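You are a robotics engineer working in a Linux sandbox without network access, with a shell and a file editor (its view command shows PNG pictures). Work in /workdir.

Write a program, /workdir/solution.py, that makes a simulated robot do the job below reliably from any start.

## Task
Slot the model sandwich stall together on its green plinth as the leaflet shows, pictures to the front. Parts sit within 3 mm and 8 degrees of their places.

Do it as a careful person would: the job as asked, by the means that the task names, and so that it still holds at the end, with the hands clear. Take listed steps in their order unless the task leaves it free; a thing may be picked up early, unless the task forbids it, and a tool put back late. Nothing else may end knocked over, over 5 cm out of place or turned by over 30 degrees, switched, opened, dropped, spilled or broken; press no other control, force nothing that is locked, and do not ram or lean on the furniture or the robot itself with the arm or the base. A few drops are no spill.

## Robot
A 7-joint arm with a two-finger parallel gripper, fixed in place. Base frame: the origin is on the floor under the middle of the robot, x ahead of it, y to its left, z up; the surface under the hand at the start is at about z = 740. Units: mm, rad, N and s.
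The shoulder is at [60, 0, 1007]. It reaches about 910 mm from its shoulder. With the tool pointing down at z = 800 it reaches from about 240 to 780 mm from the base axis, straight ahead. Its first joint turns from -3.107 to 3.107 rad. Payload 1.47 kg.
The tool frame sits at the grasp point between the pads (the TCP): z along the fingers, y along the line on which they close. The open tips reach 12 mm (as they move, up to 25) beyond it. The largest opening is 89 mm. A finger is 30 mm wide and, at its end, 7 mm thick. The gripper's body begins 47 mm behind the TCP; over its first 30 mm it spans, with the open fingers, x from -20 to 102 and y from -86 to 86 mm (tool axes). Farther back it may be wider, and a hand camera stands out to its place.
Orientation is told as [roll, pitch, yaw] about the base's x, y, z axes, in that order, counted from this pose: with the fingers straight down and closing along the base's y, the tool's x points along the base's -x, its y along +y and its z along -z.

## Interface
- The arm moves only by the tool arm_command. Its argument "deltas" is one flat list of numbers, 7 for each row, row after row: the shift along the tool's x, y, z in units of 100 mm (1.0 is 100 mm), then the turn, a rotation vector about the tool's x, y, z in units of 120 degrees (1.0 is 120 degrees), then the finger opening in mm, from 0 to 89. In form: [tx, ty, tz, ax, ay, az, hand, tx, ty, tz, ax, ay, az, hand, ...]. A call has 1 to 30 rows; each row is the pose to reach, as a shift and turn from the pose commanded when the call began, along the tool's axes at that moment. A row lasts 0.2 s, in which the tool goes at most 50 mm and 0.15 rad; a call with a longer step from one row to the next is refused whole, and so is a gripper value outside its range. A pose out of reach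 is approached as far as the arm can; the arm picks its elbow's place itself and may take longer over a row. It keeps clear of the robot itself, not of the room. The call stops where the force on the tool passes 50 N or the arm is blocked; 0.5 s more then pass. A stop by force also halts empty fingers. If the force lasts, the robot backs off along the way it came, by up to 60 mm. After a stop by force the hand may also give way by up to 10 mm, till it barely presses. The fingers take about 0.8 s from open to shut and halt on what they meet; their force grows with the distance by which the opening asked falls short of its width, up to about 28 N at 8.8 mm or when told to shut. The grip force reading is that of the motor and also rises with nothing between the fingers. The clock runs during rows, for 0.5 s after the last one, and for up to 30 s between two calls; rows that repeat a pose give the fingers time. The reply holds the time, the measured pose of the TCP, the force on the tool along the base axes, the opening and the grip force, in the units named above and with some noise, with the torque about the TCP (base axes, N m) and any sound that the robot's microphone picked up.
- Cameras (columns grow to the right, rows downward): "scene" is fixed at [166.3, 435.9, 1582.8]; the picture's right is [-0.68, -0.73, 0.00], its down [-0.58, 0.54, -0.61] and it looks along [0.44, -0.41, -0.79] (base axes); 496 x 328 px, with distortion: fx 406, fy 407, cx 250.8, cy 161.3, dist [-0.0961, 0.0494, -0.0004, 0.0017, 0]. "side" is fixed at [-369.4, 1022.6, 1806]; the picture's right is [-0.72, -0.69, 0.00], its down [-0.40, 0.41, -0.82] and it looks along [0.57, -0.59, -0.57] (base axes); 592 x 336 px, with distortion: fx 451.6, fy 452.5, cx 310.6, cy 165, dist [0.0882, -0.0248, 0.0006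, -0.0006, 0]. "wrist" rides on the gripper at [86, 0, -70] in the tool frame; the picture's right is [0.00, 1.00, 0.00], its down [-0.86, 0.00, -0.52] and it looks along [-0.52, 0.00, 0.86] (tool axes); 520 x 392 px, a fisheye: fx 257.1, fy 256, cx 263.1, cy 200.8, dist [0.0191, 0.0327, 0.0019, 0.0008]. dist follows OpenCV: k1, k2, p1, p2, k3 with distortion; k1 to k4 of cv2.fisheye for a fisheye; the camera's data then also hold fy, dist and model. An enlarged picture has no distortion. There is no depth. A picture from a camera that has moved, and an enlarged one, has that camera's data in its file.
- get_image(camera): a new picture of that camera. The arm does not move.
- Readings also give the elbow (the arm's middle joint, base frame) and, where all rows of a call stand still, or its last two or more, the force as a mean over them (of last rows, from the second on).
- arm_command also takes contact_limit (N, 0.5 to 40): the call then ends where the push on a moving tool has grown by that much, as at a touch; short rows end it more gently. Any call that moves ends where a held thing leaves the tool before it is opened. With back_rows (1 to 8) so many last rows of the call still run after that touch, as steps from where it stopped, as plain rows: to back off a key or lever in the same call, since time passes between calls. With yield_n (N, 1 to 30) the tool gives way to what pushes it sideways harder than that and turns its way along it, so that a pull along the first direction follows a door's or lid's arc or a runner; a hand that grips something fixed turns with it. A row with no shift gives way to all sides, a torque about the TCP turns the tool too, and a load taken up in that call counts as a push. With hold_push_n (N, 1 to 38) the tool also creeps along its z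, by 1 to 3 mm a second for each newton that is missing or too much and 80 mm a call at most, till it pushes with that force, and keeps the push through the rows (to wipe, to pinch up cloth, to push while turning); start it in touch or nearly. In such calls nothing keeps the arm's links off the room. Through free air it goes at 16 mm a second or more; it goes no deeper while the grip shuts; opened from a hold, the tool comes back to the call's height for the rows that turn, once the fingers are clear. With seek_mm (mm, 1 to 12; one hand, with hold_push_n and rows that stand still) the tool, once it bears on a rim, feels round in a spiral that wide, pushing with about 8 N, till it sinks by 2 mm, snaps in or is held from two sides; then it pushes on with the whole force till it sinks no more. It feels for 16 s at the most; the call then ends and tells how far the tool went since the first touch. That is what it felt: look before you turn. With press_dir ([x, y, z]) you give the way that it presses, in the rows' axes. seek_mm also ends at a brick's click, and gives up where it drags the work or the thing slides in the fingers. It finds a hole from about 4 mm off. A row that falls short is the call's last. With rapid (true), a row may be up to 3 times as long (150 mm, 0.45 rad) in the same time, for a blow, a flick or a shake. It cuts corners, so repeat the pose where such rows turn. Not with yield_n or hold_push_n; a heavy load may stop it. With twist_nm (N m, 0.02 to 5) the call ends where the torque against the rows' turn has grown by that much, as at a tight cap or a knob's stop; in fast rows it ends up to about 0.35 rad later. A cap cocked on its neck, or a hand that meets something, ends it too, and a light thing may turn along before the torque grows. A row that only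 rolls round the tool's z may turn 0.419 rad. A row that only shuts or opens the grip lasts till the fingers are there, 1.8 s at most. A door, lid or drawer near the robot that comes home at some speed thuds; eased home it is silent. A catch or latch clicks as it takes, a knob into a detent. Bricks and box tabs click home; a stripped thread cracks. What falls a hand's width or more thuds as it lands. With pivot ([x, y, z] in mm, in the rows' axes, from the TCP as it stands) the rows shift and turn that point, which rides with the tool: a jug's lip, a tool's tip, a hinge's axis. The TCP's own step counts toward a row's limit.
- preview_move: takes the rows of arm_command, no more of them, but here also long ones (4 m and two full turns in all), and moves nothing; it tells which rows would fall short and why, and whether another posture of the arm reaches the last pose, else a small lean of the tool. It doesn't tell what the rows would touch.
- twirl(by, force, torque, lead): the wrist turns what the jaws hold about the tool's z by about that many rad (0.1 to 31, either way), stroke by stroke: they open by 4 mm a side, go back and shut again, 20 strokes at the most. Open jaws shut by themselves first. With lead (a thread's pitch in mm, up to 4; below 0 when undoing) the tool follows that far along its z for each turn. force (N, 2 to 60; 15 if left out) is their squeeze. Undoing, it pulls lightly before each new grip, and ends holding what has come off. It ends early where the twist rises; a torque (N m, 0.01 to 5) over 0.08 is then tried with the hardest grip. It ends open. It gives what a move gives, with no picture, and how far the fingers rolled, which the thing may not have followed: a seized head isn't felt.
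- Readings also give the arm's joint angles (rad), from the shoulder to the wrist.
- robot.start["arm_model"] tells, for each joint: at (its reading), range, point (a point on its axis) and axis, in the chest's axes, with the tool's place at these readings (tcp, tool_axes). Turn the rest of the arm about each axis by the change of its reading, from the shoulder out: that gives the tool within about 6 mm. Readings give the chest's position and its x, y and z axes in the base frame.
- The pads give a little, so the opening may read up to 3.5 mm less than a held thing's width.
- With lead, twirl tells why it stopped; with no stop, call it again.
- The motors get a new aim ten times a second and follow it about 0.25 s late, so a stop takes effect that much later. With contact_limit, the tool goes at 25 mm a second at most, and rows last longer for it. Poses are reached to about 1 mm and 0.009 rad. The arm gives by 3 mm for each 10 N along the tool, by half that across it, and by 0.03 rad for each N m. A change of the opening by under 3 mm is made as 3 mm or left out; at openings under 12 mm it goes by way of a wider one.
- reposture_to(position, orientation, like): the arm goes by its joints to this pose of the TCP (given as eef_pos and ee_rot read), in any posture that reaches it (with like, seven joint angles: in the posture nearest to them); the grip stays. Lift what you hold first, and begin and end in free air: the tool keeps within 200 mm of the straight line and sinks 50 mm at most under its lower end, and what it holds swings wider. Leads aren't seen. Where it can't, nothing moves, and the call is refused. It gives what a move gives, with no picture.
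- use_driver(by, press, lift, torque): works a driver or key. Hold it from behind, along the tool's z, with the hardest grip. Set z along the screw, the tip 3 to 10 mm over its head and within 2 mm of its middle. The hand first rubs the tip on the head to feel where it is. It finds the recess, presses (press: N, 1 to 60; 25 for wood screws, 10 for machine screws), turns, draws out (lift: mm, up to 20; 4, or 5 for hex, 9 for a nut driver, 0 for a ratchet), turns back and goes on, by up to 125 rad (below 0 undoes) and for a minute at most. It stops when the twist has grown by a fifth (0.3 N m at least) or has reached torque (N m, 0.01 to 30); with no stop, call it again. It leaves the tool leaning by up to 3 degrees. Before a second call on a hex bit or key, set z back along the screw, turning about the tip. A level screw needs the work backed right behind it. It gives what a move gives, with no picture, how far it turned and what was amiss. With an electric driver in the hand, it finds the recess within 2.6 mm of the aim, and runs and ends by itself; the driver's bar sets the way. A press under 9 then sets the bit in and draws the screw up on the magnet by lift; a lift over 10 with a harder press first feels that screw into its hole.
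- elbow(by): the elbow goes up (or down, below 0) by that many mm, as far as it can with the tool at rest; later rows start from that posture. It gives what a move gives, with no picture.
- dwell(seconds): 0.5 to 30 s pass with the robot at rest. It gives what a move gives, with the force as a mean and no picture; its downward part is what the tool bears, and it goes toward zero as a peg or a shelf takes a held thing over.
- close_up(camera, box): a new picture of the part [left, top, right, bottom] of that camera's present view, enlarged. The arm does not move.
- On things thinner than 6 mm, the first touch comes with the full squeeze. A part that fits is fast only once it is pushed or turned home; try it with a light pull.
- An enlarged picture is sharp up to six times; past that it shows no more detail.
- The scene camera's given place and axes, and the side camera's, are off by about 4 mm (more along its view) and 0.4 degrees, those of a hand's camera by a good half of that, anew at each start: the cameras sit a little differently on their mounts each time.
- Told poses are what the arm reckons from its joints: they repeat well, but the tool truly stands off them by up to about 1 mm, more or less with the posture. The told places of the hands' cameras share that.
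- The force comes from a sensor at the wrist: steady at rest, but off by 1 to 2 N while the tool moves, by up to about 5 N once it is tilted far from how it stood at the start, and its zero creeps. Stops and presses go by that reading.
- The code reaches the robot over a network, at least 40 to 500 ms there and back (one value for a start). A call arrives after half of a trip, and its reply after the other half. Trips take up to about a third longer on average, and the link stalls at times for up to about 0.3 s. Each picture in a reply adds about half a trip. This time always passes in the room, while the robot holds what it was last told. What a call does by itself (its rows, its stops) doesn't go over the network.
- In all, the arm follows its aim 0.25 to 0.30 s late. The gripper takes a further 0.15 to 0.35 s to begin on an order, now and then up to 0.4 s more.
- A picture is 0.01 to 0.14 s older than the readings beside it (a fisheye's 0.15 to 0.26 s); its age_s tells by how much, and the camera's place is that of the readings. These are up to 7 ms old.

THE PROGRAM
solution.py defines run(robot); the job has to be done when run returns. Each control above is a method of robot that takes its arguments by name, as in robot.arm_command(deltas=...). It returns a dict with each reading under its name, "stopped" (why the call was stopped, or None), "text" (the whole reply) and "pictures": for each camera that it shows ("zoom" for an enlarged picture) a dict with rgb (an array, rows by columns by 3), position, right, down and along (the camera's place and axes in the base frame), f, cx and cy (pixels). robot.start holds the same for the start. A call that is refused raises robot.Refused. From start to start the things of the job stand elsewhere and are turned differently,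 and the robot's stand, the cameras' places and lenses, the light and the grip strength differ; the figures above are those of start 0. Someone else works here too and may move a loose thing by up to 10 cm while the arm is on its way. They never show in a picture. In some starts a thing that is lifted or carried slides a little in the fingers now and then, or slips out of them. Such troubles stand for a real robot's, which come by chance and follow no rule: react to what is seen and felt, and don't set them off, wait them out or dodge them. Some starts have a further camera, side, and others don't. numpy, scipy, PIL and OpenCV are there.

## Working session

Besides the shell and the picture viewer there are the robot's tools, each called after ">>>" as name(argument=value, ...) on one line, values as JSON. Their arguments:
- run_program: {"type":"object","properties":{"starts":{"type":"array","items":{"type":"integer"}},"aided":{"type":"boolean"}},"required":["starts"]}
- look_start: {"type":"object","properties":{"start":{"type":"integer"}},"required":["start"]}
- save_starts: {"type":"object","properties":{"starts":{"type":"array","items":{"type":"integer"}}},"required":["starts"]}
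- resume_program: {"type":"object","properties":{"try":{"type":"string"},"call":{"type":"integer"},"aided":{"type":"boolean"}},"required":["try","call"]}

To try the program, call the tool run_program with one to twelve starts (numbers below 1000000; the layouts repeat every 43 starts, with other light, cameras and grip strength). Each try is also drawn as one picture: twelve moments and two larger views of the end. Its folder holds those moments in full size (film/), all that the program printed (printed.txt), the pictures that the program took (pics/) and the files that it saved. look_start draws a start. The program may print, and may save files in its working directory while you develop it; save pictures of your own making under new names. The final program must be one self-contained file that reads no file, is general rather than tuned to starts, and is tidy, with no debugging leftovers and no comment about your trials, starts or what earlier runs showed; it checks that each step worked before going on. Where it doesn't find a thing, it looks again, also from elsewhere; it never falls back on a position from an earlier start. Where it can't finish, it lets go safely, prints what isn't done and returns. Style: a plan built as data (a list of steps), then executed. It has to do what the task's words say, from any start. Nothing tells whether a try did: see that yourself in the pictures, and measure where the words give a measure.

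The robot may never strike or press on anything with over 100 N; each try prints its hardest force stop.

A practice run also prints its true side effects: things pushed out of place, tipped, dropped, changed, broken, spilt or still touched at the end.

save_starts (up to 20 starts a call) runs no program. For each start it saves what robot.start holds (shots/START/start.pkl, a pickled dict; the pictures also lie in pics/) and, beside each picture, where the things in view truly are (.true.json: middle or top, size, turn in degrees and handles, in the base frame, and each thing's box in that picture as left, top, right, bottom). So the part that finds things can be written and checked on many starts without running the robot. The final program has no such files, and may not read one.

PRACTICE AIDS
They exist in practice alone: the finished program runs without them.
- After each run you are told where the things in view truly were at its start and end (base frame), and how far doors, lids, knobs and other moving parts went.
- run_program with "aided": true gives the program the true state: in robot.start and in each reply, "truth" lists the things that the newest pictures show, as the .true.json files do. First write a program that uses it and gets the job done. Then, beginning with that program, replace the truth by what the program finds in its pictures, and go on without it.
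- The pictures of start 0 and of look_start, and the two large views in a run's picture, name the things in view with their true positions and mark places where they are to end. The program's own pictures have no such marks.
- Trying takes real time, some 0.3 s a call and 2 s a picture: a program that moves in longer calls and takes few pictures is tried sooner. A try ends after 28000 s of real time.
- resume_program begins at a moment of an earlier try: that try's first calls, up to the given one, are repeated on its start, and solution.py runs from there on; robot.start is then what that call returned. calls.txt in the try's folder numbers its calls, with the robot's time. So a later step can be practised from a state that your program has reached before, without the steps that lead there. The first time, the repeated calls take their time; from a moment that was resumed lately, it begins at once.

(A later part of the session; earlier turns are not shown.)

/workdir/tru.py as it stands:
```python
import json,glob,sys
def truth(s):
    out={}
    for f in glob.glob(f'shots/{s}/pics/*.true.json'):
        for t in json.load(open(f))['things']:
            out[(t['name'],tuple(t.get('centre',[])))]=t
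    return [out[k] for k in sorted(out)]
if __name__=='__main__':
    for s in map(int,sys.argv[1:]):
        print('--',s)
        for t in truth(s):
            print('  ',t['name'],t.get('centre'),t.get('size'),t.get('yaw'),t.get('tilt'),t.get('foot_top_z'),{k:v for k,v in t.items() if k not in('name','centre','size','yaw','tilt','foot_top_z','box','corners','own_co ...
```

```bash
cd /workdir; python3 -c "
from tru import *
import numpy as np,os,pickle
for s in sorted(map(int,os.listdir('shots'))):
    T=truth(s); d={t['name']:t for t in T}
    sg=d.get('stall sign'); 
    o=np.array(sg['centre'])-[515,315,767]
    def f(n):
        t=d.get(n)
        if not t: return None
        return (list(map(int,np.array(t['centre'])-o)),t['yaw'],t['tilt'])
    odd=[(t['name'],t['centre'],t['yaw'],t['tilt']) for t in T if 'yaw' in t and t['name'] not in('model parasol','model table') and (t['yaw']!=sg['yaw'] or t['tilt']!=0)]
    print(s,s%43,o,sg['yaw'],'par',f('model parasol'),'tab',f('model table'),odd, list(pickle.load(open(f'shots/{s}/start.pkl','rb'))['pictures']))
"
```

```text
0 0 [0. 0. 0.] -90.0 par ([376, -252, 772], 0.0, 144) tab ([515, -80, 764], -90.0, 0) [] ['scene', 'wrist', 'side']
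1 1 [0. 0. 0.] -90.0 par ([533, -162, 765], -16.0, 51) tab ([515, -80, 764], -90.0, 0) [] ['scene', 'wrist', 'side']
2 2 [  0. -50.   0.] -90.0 par ([515, -138, 783], -90.0, 1) tab ([515, -80, 764], -90.0, 0) [] ['scene', 'wrist', 'side']
3 3 [50. 50.  0.] -90.0 par ([479, -163, 765], 29.0, 51) tab ([515, -80, 764], -90.0, 0) [] ['scene', 'wrist', 'side']
4 4 [   0. -100.    0.] -90.0 par ([515, -138, 783], -90.0, 1) tab ([515, -80, 764], -90.0, 0) [] ['scene', 'wrist', 'side']
5 5 [50.  0.  0.] -90.0 par ([313, -148, 772], 111.0, 144) tab ([515, -80, 764], -90.0, 0) [] ['scene', 'wrist', 'side']
6 6 [50.  0.  0.] -90.0 par ([366, -155, 772], -158.0, 144) tab ([515, -80, 764], -90.0, 0) [] ['scene', 'wrist', 'side']
7 7 [0. 0. 0.] -90.0 par ([455, -285, 772], -4.0, 144) tab ([608, -264, 758], -137.0, 180) [] ['scene', 'wrist', 'side']
8 8 [0. 0. 0.] -90.0 par ([469, -255, 772], -97.0, 144) tab ([528, -233, 758], -20.0, 180) [] ['scene', 'wrist', 'side']
9 9 [ 50. -50.   0.] -90.0 par ([468, -163, 765], -32.0, 51) tab ([614, -249, 758], -14.0, 180) [('stall leaflet', [906.0, 8.0, 873.0], -86.0, 0)] ['scene', 'wrist', 'side']
10 10 [ 50. -50.   0.] -90.0 par ([515, -138, 783], -90.0, 1) tab ([515, -80, 764], -90.0, 0) [] ['scene', 'wrist', 'side']
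11 11 [  50. -100.    0.] -90.0 par ([515, -138, 783], -90.0, 1) tab ([515, -80, 764], -90.0, 0) [] ['scene', 'wrist', 'side']
12 12 [50.  0.  0.] -90.0 par ([635, -234, 772], 161.0, 144) tab ([545, -237, 758], 166.0, 180) [] ['scene', 'wrist', 'side']
13 13 [0. 0. 0.] -90.0 par ([515, -138, 783], -90.0, 1) tab ([515, -80, 764], -90.0, 0) [] ['scene', 'wrist', 'side']
14 14 [0. 0. 0.] -90.0 par ([515, -138, 783], -90.0, 1) tab ([515, -80, 764], -90.0, 0) [] ['scene', 'wrist', 'side']
15 15 [0. 0. 0.] -90.0 par ([484, -228, 772], -96.0, 144) tab ([515, -80, 764], -90.0, 0) [] ['scene', 'wrist', 'side']
16 16 [   0. -100.    0.] -90.0 par ([515, -138, 783], -90.0, 1) tab ([515, -80, 764], -90.0, 0) [] ['scene', 'wrist', 'side']
17 17 [50.  0.  0.] -90.0 par ([349, -139, 772], -40.0, 144) tab ([515, -80, 764], -90.0, 0) [] ['scene', 'wrist', 'side']
18 18 [ 0. 50.  0.] -90.0 par ([496, -161, 765], -170.0, 51) tab ([515, -80, 764], -90.0, 0) [('stall leaflet', [852.0, 161.0, 873.0], -91.0, 0)] ['scene', 'wrist', 'side']
19 19 [ 50. -50.   0.] -90.0 par ([530, -162, 765], -153.0, 51) tab ([382, -127, 758], -95.0, 180) [] ['scene', 'wrist', 'side']
20 20 [50.  0.  0.] -90.0 par ([527, -163, 765], -114.0, 51) tab ([515, -80, 764], -90.0, 0) [] ['scene', 'wrist', 'side']
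21 21 [  0. 100.   0.] -90.0 par ([498, -162, 765], 100.0, 51) tab ([515, -80, 764], -90.0, 0) [] ['scene', 'wrist', 'side']
22 22 [50.  0.  0.] -90.0 par ([515, -138, 783], -90.0, 1) tab ([397, -20, 758], 85.0, 180) [] ['scene', 'wrist', 'side']
23 23 [  0. -50.   0.] -90.0 par ([515, -138, 783], -90.0, 1) tab ([515, -80, 764], -90.0, 0) [] ['scene', 'wrist', 'side']
24 24 [  0. 100.   0.] -90.0 par ([720, -146, 765], 111.0, 51) tab ([424, -243, 758], -37.0, 180) [] ['scene', 'wrist', 'side']
25 25 [ 0. 50.  0.] -90.0 par ([515, -138, 783], -90.0, 1) tab ([515, -80, 764], -90.0, 0) [('stall leaflet', [853.0, 197.0, 873.0], -91.0, 0)] ['scene', 'wrist', 'side']
26 26 [0. 0. 0.] -90.0 par ([509, -173, 765], -54.0, 51) tab ([369, 46, 753], -12.0, 76) [] ['scene', 'wrist', 'side']
27 27 [0. 0. 0.] -90.0 par ([517, -161, 765], -117.0, 51) tab ([515, -80, 764], -90.0, 0) [] ['scene', 'wrist', 'side']
28 28 [ 0. 50.  0.] -90.0 par ([533, -297, 772], 100.0, 144) tab ([559, -250, 758], 2.0, 180) [] ['scene', 'wrist', 'side']
29 29 [ 50. 100.   0.] -90.0 par ([515, -138, 783], -90.0, 1) tab ([395, -77, 758], 115.0, 180) [] ['scene', 'wrist', 'side']
30 30 [50. 50.  0.] -90.0 par ([380, -119, 772], -118.0, 144) tab ([393, 136, 758], 28.0, 180) [] ['scene', 'wrist', 'side']
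31 31 [50.  0.  0.] -90.0 par ([536, -163, 765], -52.0, 51) tab ([515, -80, 764], -90.0, 0) [] ['scene', 'wrist', 'side']
32 32 [0. 0. 0.] -90.0 par ([515, -138, 783], -90.0, 1) tab ([515, -80, 764], -90.0, 0) [] ['scene', 'wrist', 'side']
33 33 [0. 0. 0.] -90.0 par ([379, -182, 772], 102.0, 144) tab ([515, -80, 764], -90.0, 0) [] ['scene', 'wrist', 'side']
34 34 [50.  0.  0.] -90.0 par ([492, -162, 765], 107.0, 51) tab ([515, -80, 764], -90.0, 0) [] ['scene', 'wrist', 'side']
35 35 [50. 50.  0.] -90.0 par ([502, -253, 772], -114.0, 144) tab ([515, -80, 764], -90.0, 0) [] ['scene', 'wrist', 'side']
36 36 [  50. -100.    0.] -90.0 par ([722, -162, 765], -114.0, 51) tab ([393, -103, 758], -70.0, 180) [] ['scene', 'wrist', 'side']
37 37 [ 50. -50.   0.] -90.0 par ([577, -294, 772], -127.0, 144) tab ([391, -29, 758], -126.0, 180) [] ['scene', 'wrist', 'side']
38 38 [ 0. 50.  0.] -90.0 par ([515, -138, 783], -90.0, 1) tab ([384, -96, 758], -138.0, 180) [] ['scene', 'wrist', 'side']
39 39 [0. 0. 0.] -90.0 par ([515, -138, 783], -90.0, 1) tab ([384, 21, 758], 160.0, 180) [] ['scene', 'wrist', 'side']
40 40 [0. 0. 0.] -90.0 par ([515, -138, 783], -90.0, 1) tab ([515, -80, 764], -90.0, 0) [] ['scene', 'wrist', 'side']
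41 41 [50. 50.  0.] -90.0 par ([515, -138, 783], -90.0, 1) tab ([515, -80, 764], -90.0, 0) [] ['scene', 'wrist', 'side']
42 42 [  50. -100.    0.] -90.0 par ([486, -340, 772], 29.0, 144) tab ([380, -109, 758], 39.0, 180) [] ['scene', 'wrist', 'side']
43 0 [0. 0. 0.] -90.0 par ([376, -252, 772], 0.0, 144) tab ([515, -80, 764], -90.0, 0) [] ['scene', 'wrist', 'side']
44 1 [0. 0. 0.] -90.0 par ([533, -162, 765], -16.0, 51) tab ([515, -80, 764], -90.0, 0) [] ['scene', 'wrist', 'side']
45 2 [  0. -50.   0.] -90.0 par ([515, -138, 783], -90.0, 1) tab ([515, -80, 764], -90.0, 0) [] ['scene', 'wrist', 'side']
46 3 [50. 50.  0.] -90.0 par ([479, -163, 765], 29.0, 51) tab ([515, -80, 764], -90.0, 0) [] ['scene', 'wrist', 'side']
47 4 [   0. -100.    0.] -90.0 par ([515, -138, 783], -90.0, 1) tab ([515, -80, 764], -90.0, 0) [] ['scene', 'wrist', 'side']
48 5 [50.  0.  0.] -90.0 par ([313, -148, 772], 111.0, 144) tab ([515, -80, 764], -90.0, 0) [] ['scene', 'wrist', 'side']
49 6 [50.  0.  0.] -90.0 par ([366, -155, 772], -158.0, 144) tab ([515, -80, 764], -90.0, 0) [('stall leaflet', [893.0, 137.0, 873.0], -91.0, 0)] ['scene', 'wrist', 'side']
50 7 [0. 0. 0.] -90.0 par ([455, -285, 772], -4.0, 144) tab ([608, -264, 758], -137.0, 180) [] ['scene', 'wrist', 'side']
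51 8 [0. 0. 0.] -90.0 par ([469, -255, 772], -97.0, 144) tab ([528, -234, 758], -20.0, 180) [] ['scene', 'wrist', 'side']
86 0 [0. 0. 0.] -90.0 par ([376, -252, 772], 0.0, 144) tab ([515, -80, 764], -90.0, 0) [] ['scene', 'wrist', 'side']
87 1 [0. 0. 0.] -90.0 par ([533, -162, 765], -16.0, 51) tab ([515, -80, 764], -90.0, 0) [] ['scene', 'wrist', 'side']
88 2 [  0. -50.   0.] -90.0 par ([515, -138, 783], -90.0, 1) tab ([515, -80, 764], -90.0, 0) [] ['scene', 'wrist', 'side']
89 3 [50. 50.  0.] -90.0 par ([479, -163, 765], 29.0, 51) tab ([515, -80, 764], -90.0, 0) [] ['scene', 'wrist', 'side']
1000 11 [  50. -100.    0.] -90.0 par ([515, -138, 783], -90.0, 1) tab ([515, -80, 764], -90.0, 0) [] ['scene', 'wrist', 'side']
1001 12 [50.  0.  0.] -90.0 par ([635, -234, 772], 161.0, 144) tab ([545, -237, 758], 166.0, 180) [] ['scene', 'wrist', 'side']
500000 39 [0. 0. 0.] -90.0 par ([515, -138, 783], -90.0, 1) tab ([384, 21, 758], 160.0, 180) [] ['scene', 'wrist', 'side']
500001 40 [0. 0. 0.] -90.0 par ([515, -138, 783], -90.0, 1) tab ([515, -80, 764], -90.0, 0) [] ['scene', 'wrist', 'side']
```

```bash
mkdir -p /workdir/dev; cd /workdir; cat > solution.py <<'E'
import numpy as np, pickle
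from scipy.spatial.transform import Rotation as Rot
R0=np.diag([-1.,1,-1])
def Rrpy(r): return Rot.from_euler('xyz',r).as_matrix()@R0
class Arm:
    def __init__(s,robot):
        s.r=robot; s.last=robot.start
        s.p=np.array(s.last['eef_pos'],float); s.R=Rrpy(s.last['ee_rot']); s.g=89
    def move(s,p,R=None,g=None,step=40,**kw):
        p=np.array(p,float); R=s.R if R is None else R; g=s.g if g is None else g
        rv=Rot.from_matrix(s.R.T@R).as_rotvec(); d=s.R.T@(p-s.p)
        n=int(max(1,np.ceil(np.linalg.norm(d)/step),np.ceil(np.linalg.norm(rv)/0.14)))
        rows=[]
        for i in range(1,n+1): rows+=list(d*i/n/100)+list(rv*i/n/(2*np.pi/3))+[g]
        s.last=s.r.arm_command(deltas=[float(x) for x in rows],**kw)
        s.p=p;s.R=R;s.g=g
        print(s.last['text'],list(s.last['pictures']))
        return s.last
def run(robot):
    a=Arm(robot)
    for b in ([90,0,290,180],):
        z=robot.close_up(camera='scene',box=b)
        print({k:{a:(b if a!='rgb' else b.shape) for a,b in v.items()} for k,v in z['pictures'].items()})
    a.move([600,115,1030],Rrpy([0,0,0]))
    a.move([640,115,1000],Rrpy([0,-0.5,0]))
    robot.get_image(camera='wrist')
    for b in ([100,60,270,190],[250,60,420,190],[100,170,270,300],[250,170,420,300]):
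        z=robot.close_up(camera='wrist',box=b)
        print({k:{a:(b if a!='rgb' else b.shape) for a,b in v.items()} for k,v in z['pictures'].items()})
    a.move([560,115,880],Rrpy([0,0,0]))
    robot.get_image(camera='wrist')
    robot.close_up(camera='wrist',box=[130,60,390,260])
E
```

```text
(no output)
```

>>> run_program(starts=[2], aided=true)

```text
start 2: the program ran to its end; ended at 12 s after 11 calls; force stops 0; side effects: none; picture: runs/005_start2/film.png
truly, at the start (base frame, mm): stall back wall middle [685.0, 265.0, 788.0], turned -90.0 degrees; stall side wall middle [600.0, 305.0, 791.0], turned -90.0 degrees; stall side wall middle [685.0, -175.0, 791.0], turned -90.0 degrees; dotted stall panel middle [600.0, -135.0, 770.0], turned -90.0 degrees; model chalkboard middle [515.0, -80.0, 771.0], turned -90.0 degrees; dark tree half middle [685.0, -100.0, 787.0], turned -90.0 degrees; stall counter middle [680.0, -10.0, 769.0], turned -90.0 degrees; striped stall roof middle [679.0, 117.0, 774.0], turned -90.0 degrees; stall sign middle [515.0, 265.0, 767.0], turned -90.0 degrees; pale tree half middle [600.0, 225.0, 780.0], turned -90.0 degrees; model table middle [515.0, -130.0, 764.0], turned -90.0 degrees; model parasol middle [515.0, -188.0, 783.0], turned -90.0 degrees; blue napkin middle [594.0, -408.0, 764.0], its own corners [[649.0, -351.0, 779.0], [585.0, -361.0, 753.0], [542.0, -510.0, 773.0], [672.0, -435.0, 754.0]], 25% lying open; stall plinth middle [550.0, 65.0, 764.0], turned -90.0 degrees
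truly, at the end (base frame, mm): stall back wall middle [685.0, 265.0, 788.0], turned -90.0 degrees; stall side wall middle [600.0, 305.0, 791.0], turned -90.0 degrees; stall side wall middle [685.0, -175.0, 791.0], turned -90.0 degrees; dotted stall panel middle [600.0, -135.0, 770.0], turned -90.0 degrees; model chalkboard middle [515.0, -80.0, 771.0], turned -90.0 degrees; dark tree half middle [685.0, -100.0, 787.0], turned -90.0 degrees; stall counter middle [680.0, -10.0, 769.0], turned -90.0 degrees; striped stall roof middle [679.0, 117.0, 774.0], turned -90.0 degrees; stall sign middle [515.0, 265.0, 767.0], turned -90.0 degrees; pale tree half middle [600.0, 225.0, 780.0], turned -90.0 degrees; model table middle [515.0, -130.0, 764.0], turned -90.0 degrees; model parasol middle [515.0, -188.0, 783.0], turned -90.0 degrees; stall plinth middle [550.0, 65.0, 764.0], turned -90.0 degrees; stall parts board middle [595.0, 65.0, 756.0], turned -90.0 degrees; stall leaflet middle [861.0, 67.0, 873.0], turned -93.0 degrees
-0.5243,  0.    ]), 'down': array([-0.3727,  0.6054, -0.7033]), 'along': array([ 0.3687, -0.5989, -0.7109]), 'f': 677.8, 'cx': 358.7, 'cy': 290.7, 'age_s': 0.044, 'rgb': (324, 496, 3)}}
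time: 4.1
eef_pos: [600.3, 115.4, 1029.1]
ee_rot: [-0.002, 0.002, 0.002]
ft_force: [0.0, 0.0, 0.1]
moment: [0.02, 0.0, -0.01]
finger_gap: 88.7
grip_force: 0.1
joint angles: [-1.972, -0.613, 1.808, 1.504, 0.592, 1.491, 2.972]
elbow: [177.0, 143.7, 1240.1]
joints allow a turn about the tool's z of: [0.175, -6.283]
chest position: [0.1, -0.1, 1006.8]
chest axes: [[1.0, 0.0001, 0.0], [-0.0001, 1.0, 0.0], [0.0, 0.0, 1.0]] []
time: 5.8
eef_pos: [640.1, 115.0, 1000.4]
ee_rot: [0.0, -0.494, 0.002]
ft_force: [0.0, -0.4, 0.4]
moment: [0.04, 0.04, 0.02]
finger_gap: 88.7
grip_force: 0.0
joint angles: [-1.587, -0.651, 1.595, 1.974, 0.866, 0.764, 2.796]
elbow: [114.9, 178.1, 1239.0]
joints allow a turn about the tool's z of: [0.349, -6.283]
chest position: [0.1, -0.1, 1006.8]
chest axes: [[1.0, 0.0, 0.0], [0.0, 1.0, 0.0], [0.0, 0.0, 1.0]] []
{'zoom': {'position': array([ 531.3,  114.9, 1021.6]), 'right': array([-2.8e-03,  1.0e+00, -9.0e-04]), 'down': array([0.5089, 0.0023, 0.8609]), 'along': array([ 0.8609,  0.002 , -0.5089]), 'f': 623.8, 'cx': 501.4, 'cy': 490.4, 'age_s': 0.209, 'rgb': (520, 520, 3)}}
{'zoom': {'position': array([ 531.3,  114.9, 1021.7]), 'right': array([-2.8e-03,  1.0e+00, -8.0e-04]), 'down': array([0.5089, 0.0022, 0.8609]), 'along': array([ 0.8609,  0.0021, -0.5089]), 'f': 632.9, 'cx': 35.3, 'cy': 491.3, 'age_s': 0.211, 'rgb': (520, 520, 3)}}
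{'zoom': {'position': array([ 531.3,  114.9, 1021.7]), 'right': array([-2.9e-03,  1.0e+00, -8.0e-04]), 'down': array([0.5089, 0.0022, 0.8609]), 'along': array([ 0.8609,  0.0021, -0.5089]), 'f': 658.1, 'cx': 501.3, 'cy': 152.0, 'age_s': 0.214, 'rgb': (520, 520, 3)}}
{'zoom': {'position': array([ 531.3,  114.9, 1021.7]), 'right': array([-2.8e-03,  1.0e+00, -8.0e-04]), 'down': array([0.5088, 0.0022, 0.8609]), 'along': array([ 0.8609,  0.0021, -0.5088]), 'f': 667.5, 'cx': 35.6, 'cy': 151.6, 'age_s': 0.206, 'rgb': (520, 520, 3)}}
time: 10.6
eef_pos: [560.5, 114.5, 880.3]
ee_rot: [0.0, -0.004, 0.0]
ft_force: [0.4, -0.5, 0.1]
moment: [0.07, 0.06, 0.0]
finger_gap: 88.7
grip_force: 0.0
joint angles: [-1.78, -0.714, 1.799, 1.953, 0.778, 1.133, 2.838]
elbow: [151.8, 186.1, 1221.0]
joints allow a turn about the tool's z of: [0.349, -6.283]
chest position: [0.1, -0.1, 1006.8]
chest axes: [[1.0, 0.0, 0.0], [0.0, 1.0, 0.0], [0.0, 0.0, 1.0]] []
```

```bash
cd /workdir; ls -R runs/005_start2; cat runs/005_start2/calls.txt; cat runs/005_start2/printed.txt | head -5
```

```text
runs/005_start2:
calls.txt
film
film.png
pics
printed.txt
solution.py

runs/005_start2/film:
00_0s.png
01_0s.png
02_6s.png
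03_6s.png
04_6s.png
05_6s.png
06_11s.png
07_11s.png
08_11s.png
09_11s.png
10_12s.png
11_12s.png

runs/005_start2/pics:
000_scene.json
000_scene.png
000_side.json
000_side.png
000_wrist.json
000_wrist.png
001_zoom.json
001_zoom.png
005_wrist.json
005_wrist.png
006_zoom.json
006_zoom.png
007_zoom.json
007_zoom.png
008_zoom.json
008_zoom.png
009_zoom.json
009_zoom.png
011_wrist.json
011_wrist.png
013_zoom.json
013_zoom.png
1 0.2 s close_up
2 4.1 s arm_command
3 5.8 s arm_command
4 6.2 s get_image
5 6.8 s close_up
6 7.4 s close_up
7 8.0 s close_up
8 8.6 s close_up
9 10.6 s arm_command
10 11.0 s get_image
11 11.6 s close_up
{'zoom': {'position': array([ 252.7,  551.9, 1464.1]), 'right': array([-0.8516, -0.5243,  0.    ]), 'down': array([-0.3727,  0.6054, -0.7033]), 'along': array([ 0.3687, -0.5989, -0.7109]), 'f': 677.8, 'cx': 358.7, 'cy': 290.7, 'age_s': 0.044, 'rgb': (324, 496, 3)}}
time: 4.1
eef_pos: [600.3, 115.4, 1029.1]
ee_rot: [-0.002, 0.002, 0.002]
ft_force: [0.0, 0.0, 0.1]
```

View /workdir/runs/005_start2/film.png

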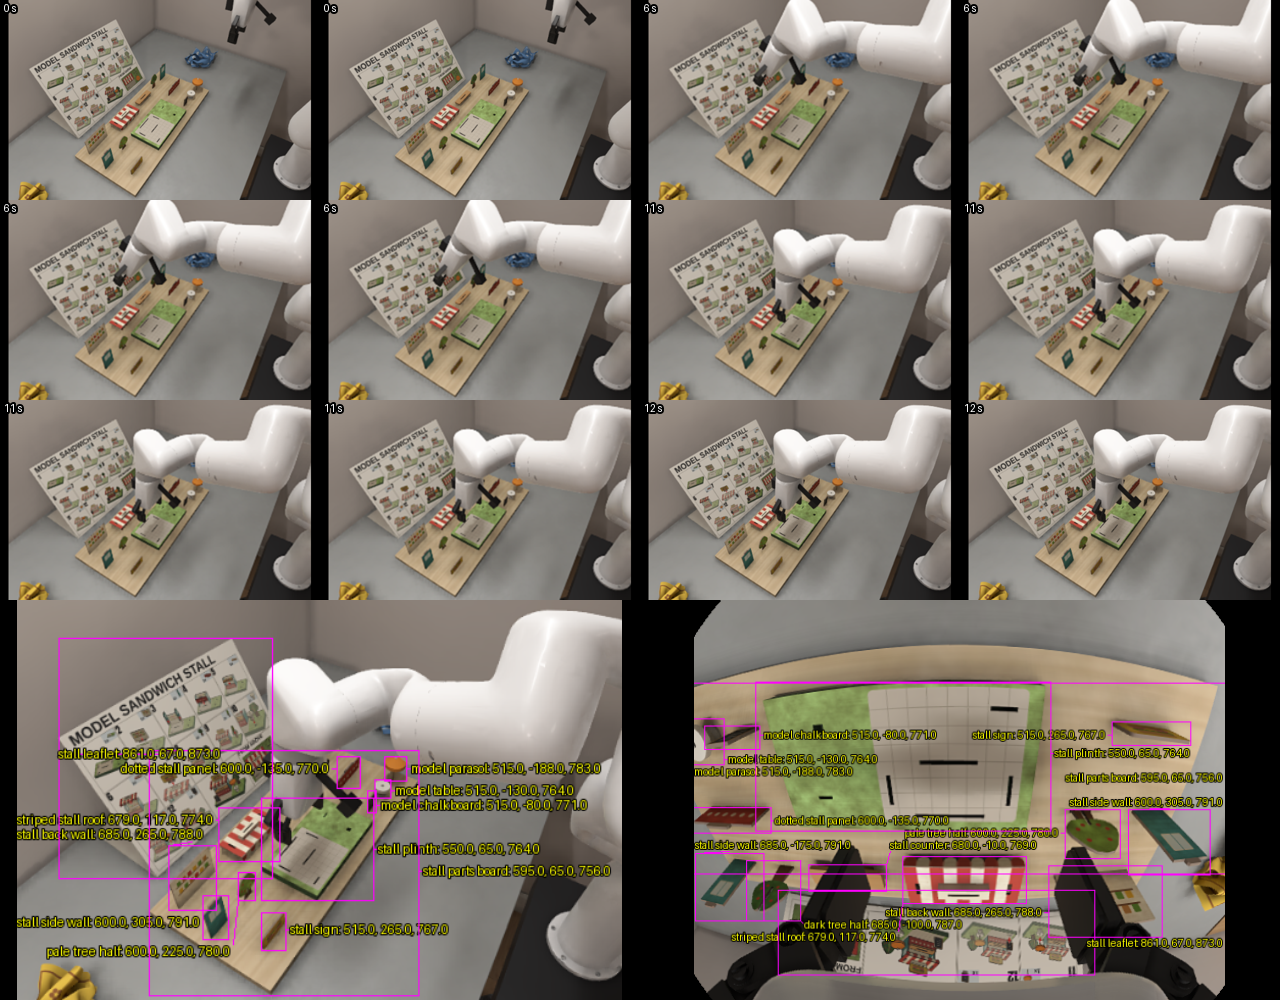

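```bash
cd /workdir; python3 -c "
import cv2,numpy as np
r=lambda n:cv2.imread(f'runs/005_start2/pics/{n}.png')
M=np.vstack([np.hstack([r('006_zoom'),r('007_zoom')]),np.hstack([r('008_zoom'),r('009_zoom')])])
cv2.imwrite('m.png',cv2.resize(M[::-1,::-1],None,fx=1.5,fy=1.5,interpolation=cv2.INTER_CUBIC))
cv2.imwrite('m2.png',cv2.resize(r('005_wrist')[::-1,::-1],None,fx=2,fy=2,interpolation=cv2.INTER_CUBIC))
"
```

```text
(no output)
```

View /workdir/m.png

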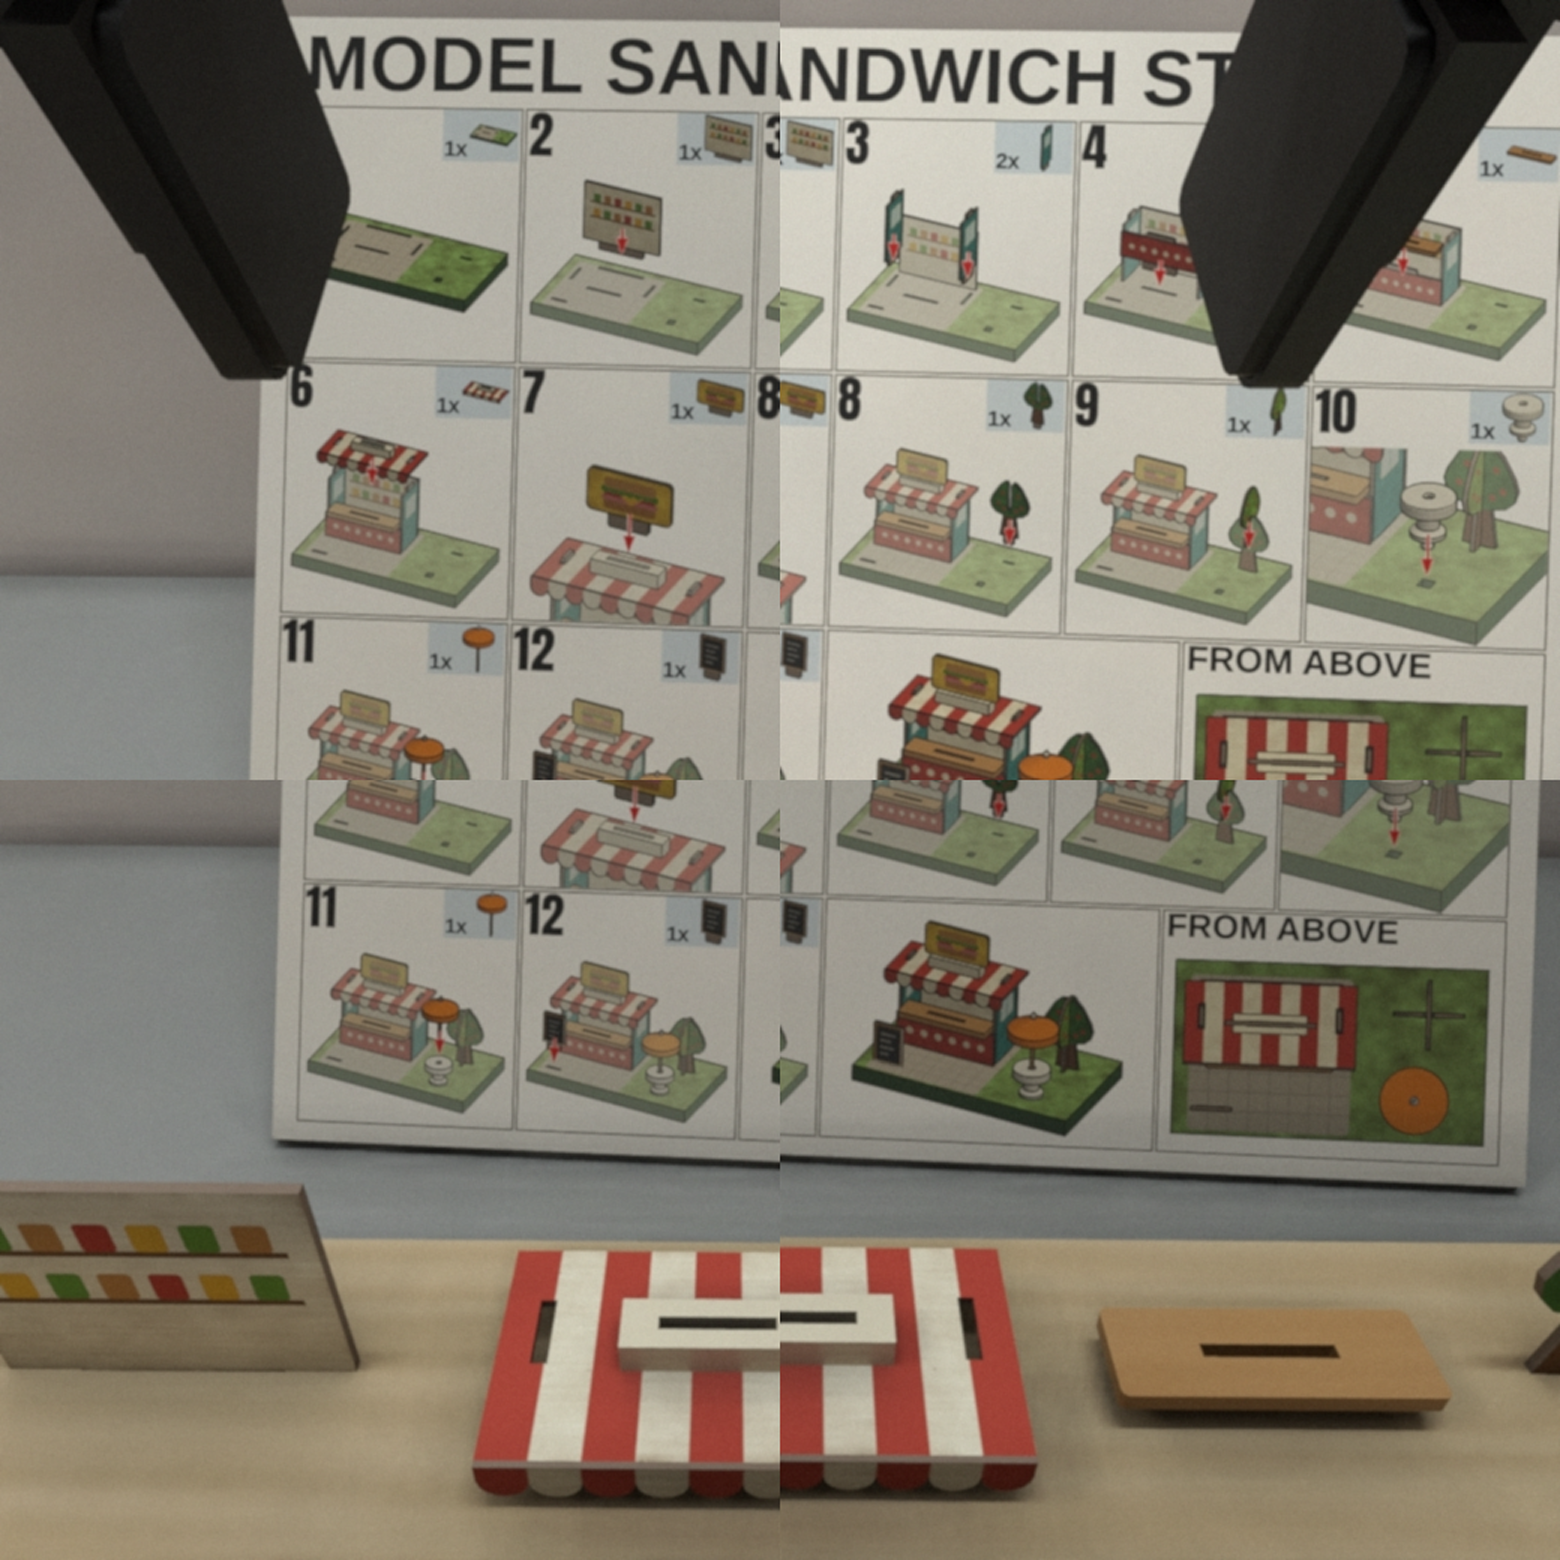

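```bash
cd /workdir
cat > dev/base.py <<'E'
import numpy as np, pickle, cv2
from scipy.spatial.transform import Rotation as Rot
R0=np.diag([-1.,1,-1])
def Rrpy(r): return Rot.from_euler('xyz',r).as_matrix()@R0
def Rz(d): return Rot.from_euler('z',d,degrees=True).as_matrix()
def Ry(d): return Rot.from_euler('y',d,degrees=True).as_matrix()
def Rx(d): return Rot.from_euler('x',d,degrees=True).as_matrix()
def tool(yaw=0,pitch=0): return Rz(yaw)@Ry(pitch)@R0
def project(c,P):
    P=np.atleast_2d(np.asarray(P,float))
    A=np.array([c['right'],c['down'],c['along']],float); q=(P-np.array(c['position']))@A.T
    x=q[:,0]/q[:,2]; y=q[:,1]/q[:,2]; m=c.get('model')
    if m=='fisheye':
        r=np.hypot(q[:,0],q[:,1])+1e-12; t=np.arctan2(r,q[:,2]); k=c['dist']
        td=t*(1+k[0]*t**2+k[1]*t**4+k[2]*t**6+k[3]*t**8); x=q[:,0]/r*td; y=q[:,1]/r*td
    elif m=='radial':
        k1,k2,p1,p2,k3=c['dist']; r2=x*x+y*y; s=1+k1*r2+k2*r2*r2+k3*r2**3
        x,y=x*s+2*p1*x*y+p2*(r2+2*x*x), y*s+p1*(r2+2*y*y)+2*p2*x*y
    return np.c_[c['f']*x+c['cx'],c.get('fy',c['f'])*y+c['cy']]
class Arm:
    def __init__(s,robot):
        s.r=robot; s.last=robot.start; s.log=[]
        s.p=np.array(s.last['eef_pos'],float); s.R=Rrpy(s.last['ee_rot']); s.g=89
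        s.cams=dict(robot.start['pictures'])
        if 'wrist' in s.cams:
            w=s.cams['wrist']; s.cp=s.R.T@(w['position']-s.p); s.cR=s.R.T@np.array([w['right'],w['down'],w['along']]).T
    def move(s,p=None,R=None,g=None,step=40,hold=0,**kw):
        p=s.p if p is None else np.array(p,float); R=s.R if R is None else R; g=s.g if g is None else g
        rv=Rot.from_matrix(s.R.T@R).as_rotvec(); d=s.R.T@(p-s.p)
        n=int(max(1,np.ceil(np.linalg.norm(d)/step),np.ceil(np.linalg.norm(rv)/0.14)))
        rows=[]
        for i in list(range(1,n+1))+[n]*hold: rows+=list(d*i/n/100)+list(rv*i/n/(2*np.pi/3))+[g]
        s.last=L=s.r.arm_command(deltas=[float(x) for x in rows],**kw)
        s.p=p;s.R=R;s.g=g
        print('mv',np.round(p,1),'->',L['eef_pos'],L['ee_rot'],'F',L['ft_force'],'gap',L['finger_gap'],L['grip_force'],L['stopped'],L['joint angles'])
        return L
    def wristcam(s):
        c=dict(s.cams['wrist']); p=np.array(s.last['eef_pos']); R=Rrpy(s.last['ee_rot'])
        c['position']=p+R@s.cp; c['right'],c['down'],c['along']=(R@s.cR).T
        return c
    def zoom(s,P,rad,cam='wrist',tag=''):
        c=s.wristcam() if cam=='wrist' else s.cams[cam]
        P=np.array(P,float); uv=project(c,P)[0]; h=c['f']*rad/np.linalg.norm(P-c['position'])
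        H,W=c['rgb'].shape[:2]
        b=[max(0,uv[0]-h),max(0,uv[1]-h),min(W,uv[0]+h),min(H,uv[1]+h)]
        L=s.r.close_up(camera=cam,box=[int(round(x)) for x in b])
        s.log.append((tag,L)); z=L['pictures']['zoom']
        print('zoom',tag,np.round(b),z['f'],z['cx'],z['cy'],z['rgb'].shape)
        return z
    def pic(s,cam='wrist',tag=''):
        L=s.r.get_image(camera=cam); s.log.append((tag,L)); return L['pictures'][cam]
    def save(s): pickle.dump(s.log,open('log.pkl','wb'))
E
cat > dev/survey.py <<'E'
def run(robot):
    a=Arm(robot); o=np.array([0,-50,0.])
    def cam_at(c,yaw,pitch):
        R=tool(yaw,pitch); a.move(np.array(c)+o-R@a.cp,R,hold=2)
    a.move([500,65,1030],tool())
    # plinth from above
    cam_at([550,115,990],0,25)
    a.zoom(o+[550,115,772],115,tag='plinth')
    for n,p in dict(stall=[570,150,772],grass=[550,45,772],chalk=[510,180,772]).items(): a.zoom(o+p,55,tag=n)
    cam_at([680,167,990],0,20)
    a.zoom(o+[679,167,780],65,tag='roof')
    cam_at([680,40,950],0,20)
    a.zoom(o+[680,40,772],50,tag='counter')
    cam_at([515,-110,950],0,20)
    a.zoom(o+[515,-80,783],30,tag='table'); a.zoom(o+[515,-138,815],30,tag='parasol')
    a.move(a.p+[0,0,80])
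    # fronts
    for n,p,r in [('parasol',[515,-138,785],45),('table',[515,-80,770],28),('chalk',[515,-30,776],30),('panel',[600,-85,776],55),('sideA',[685,-125,796],48),('dark',[685,-50,792],45),('counter',[680,40,766],48),('roof',[679,167,770],62),('sign',[515,315,772],38),('pale',[600,275,786],40),('sideB',[600,355,796],48),('back',[685,315,793],58)]:
        R=tool(0,-25); c=np.array([p[0]-170,p[1],880.])
        if p[0]<520: c=np.array([p[0]-190,p[1],850.]); R=tool(0,-30)
        a.move(c+o-R@a.cp+[0,0,30],R); a.move(c+o-R@a.cp,R,hold=2)
        a.zoom(o+p,r,tag='f_'+n)
        a.move(a.p+[0,0,30])
    a.save()
E
cat dev/base.py dev/survey.py > solution.py
python3 -c "
exec(open('dev/base.py').read())
for pit in (-25,-30,20,25): print(pit,-tool(0,pit)@[86,0,-70])"
```

```text
-25 [107.52574801   0.         -27.09637458]
-30 [109.47818473   0.         -17.62177826]
20 [ 56.87215535   0.         -95.19221578]
25 [ 48.35919136   0.         -99.7867156 ]
```

```bash
cd /workdir; sed -i 's/p\[1\],880\./p[1],895./' dev/survey.py; cat dev/base.py dev/survey.py > solution.py
```

```text
(no output)
```

>>> run_program(starts=[2])

```text
start 2: the program ran to its end; ended at 84 s after 62 calls; force stops 0; side effects: none; picture: runs/006_start2/film.png
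truly, at the start (base frame, mm): stall back wall middle [685.0, 265.0, 788.0], turned -90.0 degrees; stall side wall middle [600.0, 305.0, 791.0], turned -90.0 degrees; stall side wall middle [685.0, -175.0, 791.0], turned -90.0 degrees; dotted stall panel middle [600.0, -135.0, 770.0], turned -90.0 degrees; model chalkboard middle [515.0, -80.0, 771.0], turned -90.0 degrees; dark tree half middle [685.0, -100.0, 787.0], turned -90.0 degrees; stall counter middle [680.0, -10.0, 769.0], turned -90.0 degrees; striped stall roof middle [679.0, 117.0, 774.0], turned -90.0 degrees; stall sign middle [515.0, 265.0, 767.0], turned -90.0 degrees; pale tree half middle [600.0, 225.0, 780.0], turned -90.0 degrees; model table middle [515.0, -130.0, 764.0], turned -90.0 degrees; model parasol middle [515.0, -188.0, 783.0], turned -90.0 degrees; blue napkin middle [594.0, -408.0, 764.0], its own corners [[649.0, -351.0, 779.0], [585.0, -361.0, 753.0], [542.0, -510.0, 773.0], [672.0, -435.0, 754.0]], 25% lying open; stall plinth middle [550.0, 65.0, 764.0], turned -90.0 degrees
truly, at the end (base frame, mm): stall back wall middle [685.0, 265.0, 788.0], turned -90.0 degrees; stall side wall middle [600.0, 305.0, 791.0], turned -90.0 degrees; stall side wall middle [685.0, -175.0, 791.0], turned -90.0 degrees; dotted stall panel middle [600.0, -135.0, 770.0], turned -90.0 degrees; model chalkboard middle [515.0, -80.0, 771.0], turned -90.0 degrees; dark tree half middle [685.0, -100.0, 787.0], turned -90.0 degrees; stall counter middle [680.0, -10.0, 769.0], turned -90.0 degrees; striped stall roof middle [679.0, 117.0, 774.0], turned -90.0 degrees; stall sign middle [515.0, 265.0, 767.0], turned -90.0 degrees; pale tree half middle [600.0, 225.0, 780.0], turned -90.0 degrees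; model table middle [515.0, -130.0, 764.0], turned -90.0 degrees; model parasol middle [515.0, -188.0, 783.0], turned -90.0 degrees; stall plinth middle [550.0, 65.0, 764.0], turned -90.0 degrees; stall parts board middle [595.0, 65.0, 756.0], turned -90.0 degrees; stall leaflet middle [861.0, 67.0, 873.0], turned -93.0 degrees; yellow napkin middle [681.0, 540.0, 763.0], its own corners [[633.0, 555.0, 740.0], [603.0, 506.0, 792.0], [780.0, 519.0, 768.0], [721.0, 505.0, 740.0]], 20% lying open
03] F [0.0, -0.1, 0.4] gap 88.7 0.2 None [-1.414, -0.428, 1.665, 2.421, 0.82, 0.408, 2.763]
zoom f_roof [233. 180. 346. 294.] 1090.8 137.1 91.4 (520, 520, 3)
mv [616.2 116.8 897.4] -> [539.7, 88.0, 901.3] [-0.003, -0.387, 0.001] F [-0.4, -0.1, 0.3] gap 88.7 0.0 None [-1.274, -0.463, 1.487, 2.4, 0.777, 0.508, 2.794]
mv [434.2 264.8 861.9] -> [376.9, 219.5, 876.1] [-0.005, -0.466, 0.002] F [0.0, -0.4, 0.0] gap 88.7 0.0 None [-0.693, -1.88, 1.33, 2.669, 1.585, 1.496, 2.958]
mv [434.2 264.8 831.9] -> [376.8, 219.7, 874.3] [0.0, -0.467, 0.0] F [-0.1, -0.3, 0.6] gap 88.7 0.0 None [-0.684, -1.88, 1.339, 2.676, 1.595, 1.489, 2.962]
zoom f_sign [270. 188. 339. 258.] 1827.8 -46.6 93.4 (520, 520, 3)
mv [434.2 264.8 861.9] -> [378.0, 219.7, 904.1] [0.0, -0.469, 0.0] F [0.0, -0.5, 0.2] gap 88.7 0.2 None [-0.74, -1.852, 1.229, 2.641, 1.508, 1.522, 2.936]
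mv [537.2 224.8 897.4] -> [482.8, 181.0, 933.4] [-0.004, -0.382, 0.004] F [-0.1, -0.3, 0.2] gap 88.7 0.1 None [-1.206, -1.552, 1.197, 2.353, 1.452, 1.475, 2.697]
mv [537.2 224.8 867.4] -> [481.6, 180.0, 903.5] [-0.004, -0.38, 0.004] F [-0.1, -0.2, 0.3] gap 88.7 0.0 None [-1.182, -1.583, 1.271, 2.393, 1.52, 1.438, 2.691]
zoom f_pale [268. 177. 343. 252.] 1700.8 -32.2 164.1 (520, 520, 3)
mv [537.2 224.8 897.4] -> [483.0, 179.4, 933.5] [-0.004, -0.38, 0.004] F [-0.2, 0.2, 0.2] gap 88.7 0.1 None [-1.208, -1.553, 1.196, 2.354, 1.452, 1.477, 2.693]
mv [537.2 304.8 897.4] -> [483.0, 259.0, 934.2] [-0.002, -0.382, 0.004] F [-0.2, -0.2, 0.4] gap 88.7 0.0 None [-1.168, -1.578, 1.216, 2.206, 1.456, 1.489, 2.887]
mv [537.2 304.8 867.4] -> [481.2, 259.4, 904.3] [-0.004, -0.382, 0.004] F [-0.2, -0.3, 0.5] gap 88.7 0.0 None [-1.138, -1.604, 1.286, 2.244, 1.51, 1.443, 2.89]
zoom f_sideB [261. 176. 353. 268.] 1368.0 11.0 137.9 (520, 520, 3)
mv [537.2 304.8 897.4] -> [483.4, 260.0, 933.8] [-0.002, -0.382, 0.004] F [-0.1, -0.2, -0.1] gap 88.7 0.0 None [-1.169, -1.58, 1.216, 2.204, 1.459, 1.489, 2.889]
mv [622.2 264.8 897.4] -> [568.4, 220.6, 929.2] [-0.002, -0.379, 0.004] F [-0.1, -0.1, 0.2] gap 88.7 0.1 None [-1.45, -1.508, 1.283, 2.028, 1.517, 1.443, 2.777]
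mv [622.2 264.8 867.4] -> [566.0, 220.1, 898.6] [-0.003, -0.381, 0.003] F [0.0, -0.4, 0.3] gap 88.7 0.0 None [-1.426, -1.536, 1.346, 2.066, 1.566, 1.395, 2.772]
zoom f_back [251. 169. 362. 280.] 1116.8 54.5 146.0 (520, 520, 3)
mv [622.2 264.8 897.4] -> [568.4, 219.8, 929.1] [-0.002, -0.383, 0.003] F [0.1, -0.4, -0.2] gap 88.7 0.0 None [-1.45, -1.506, 1.285, 2.03, 1.517, 1.44, 2.777]
```

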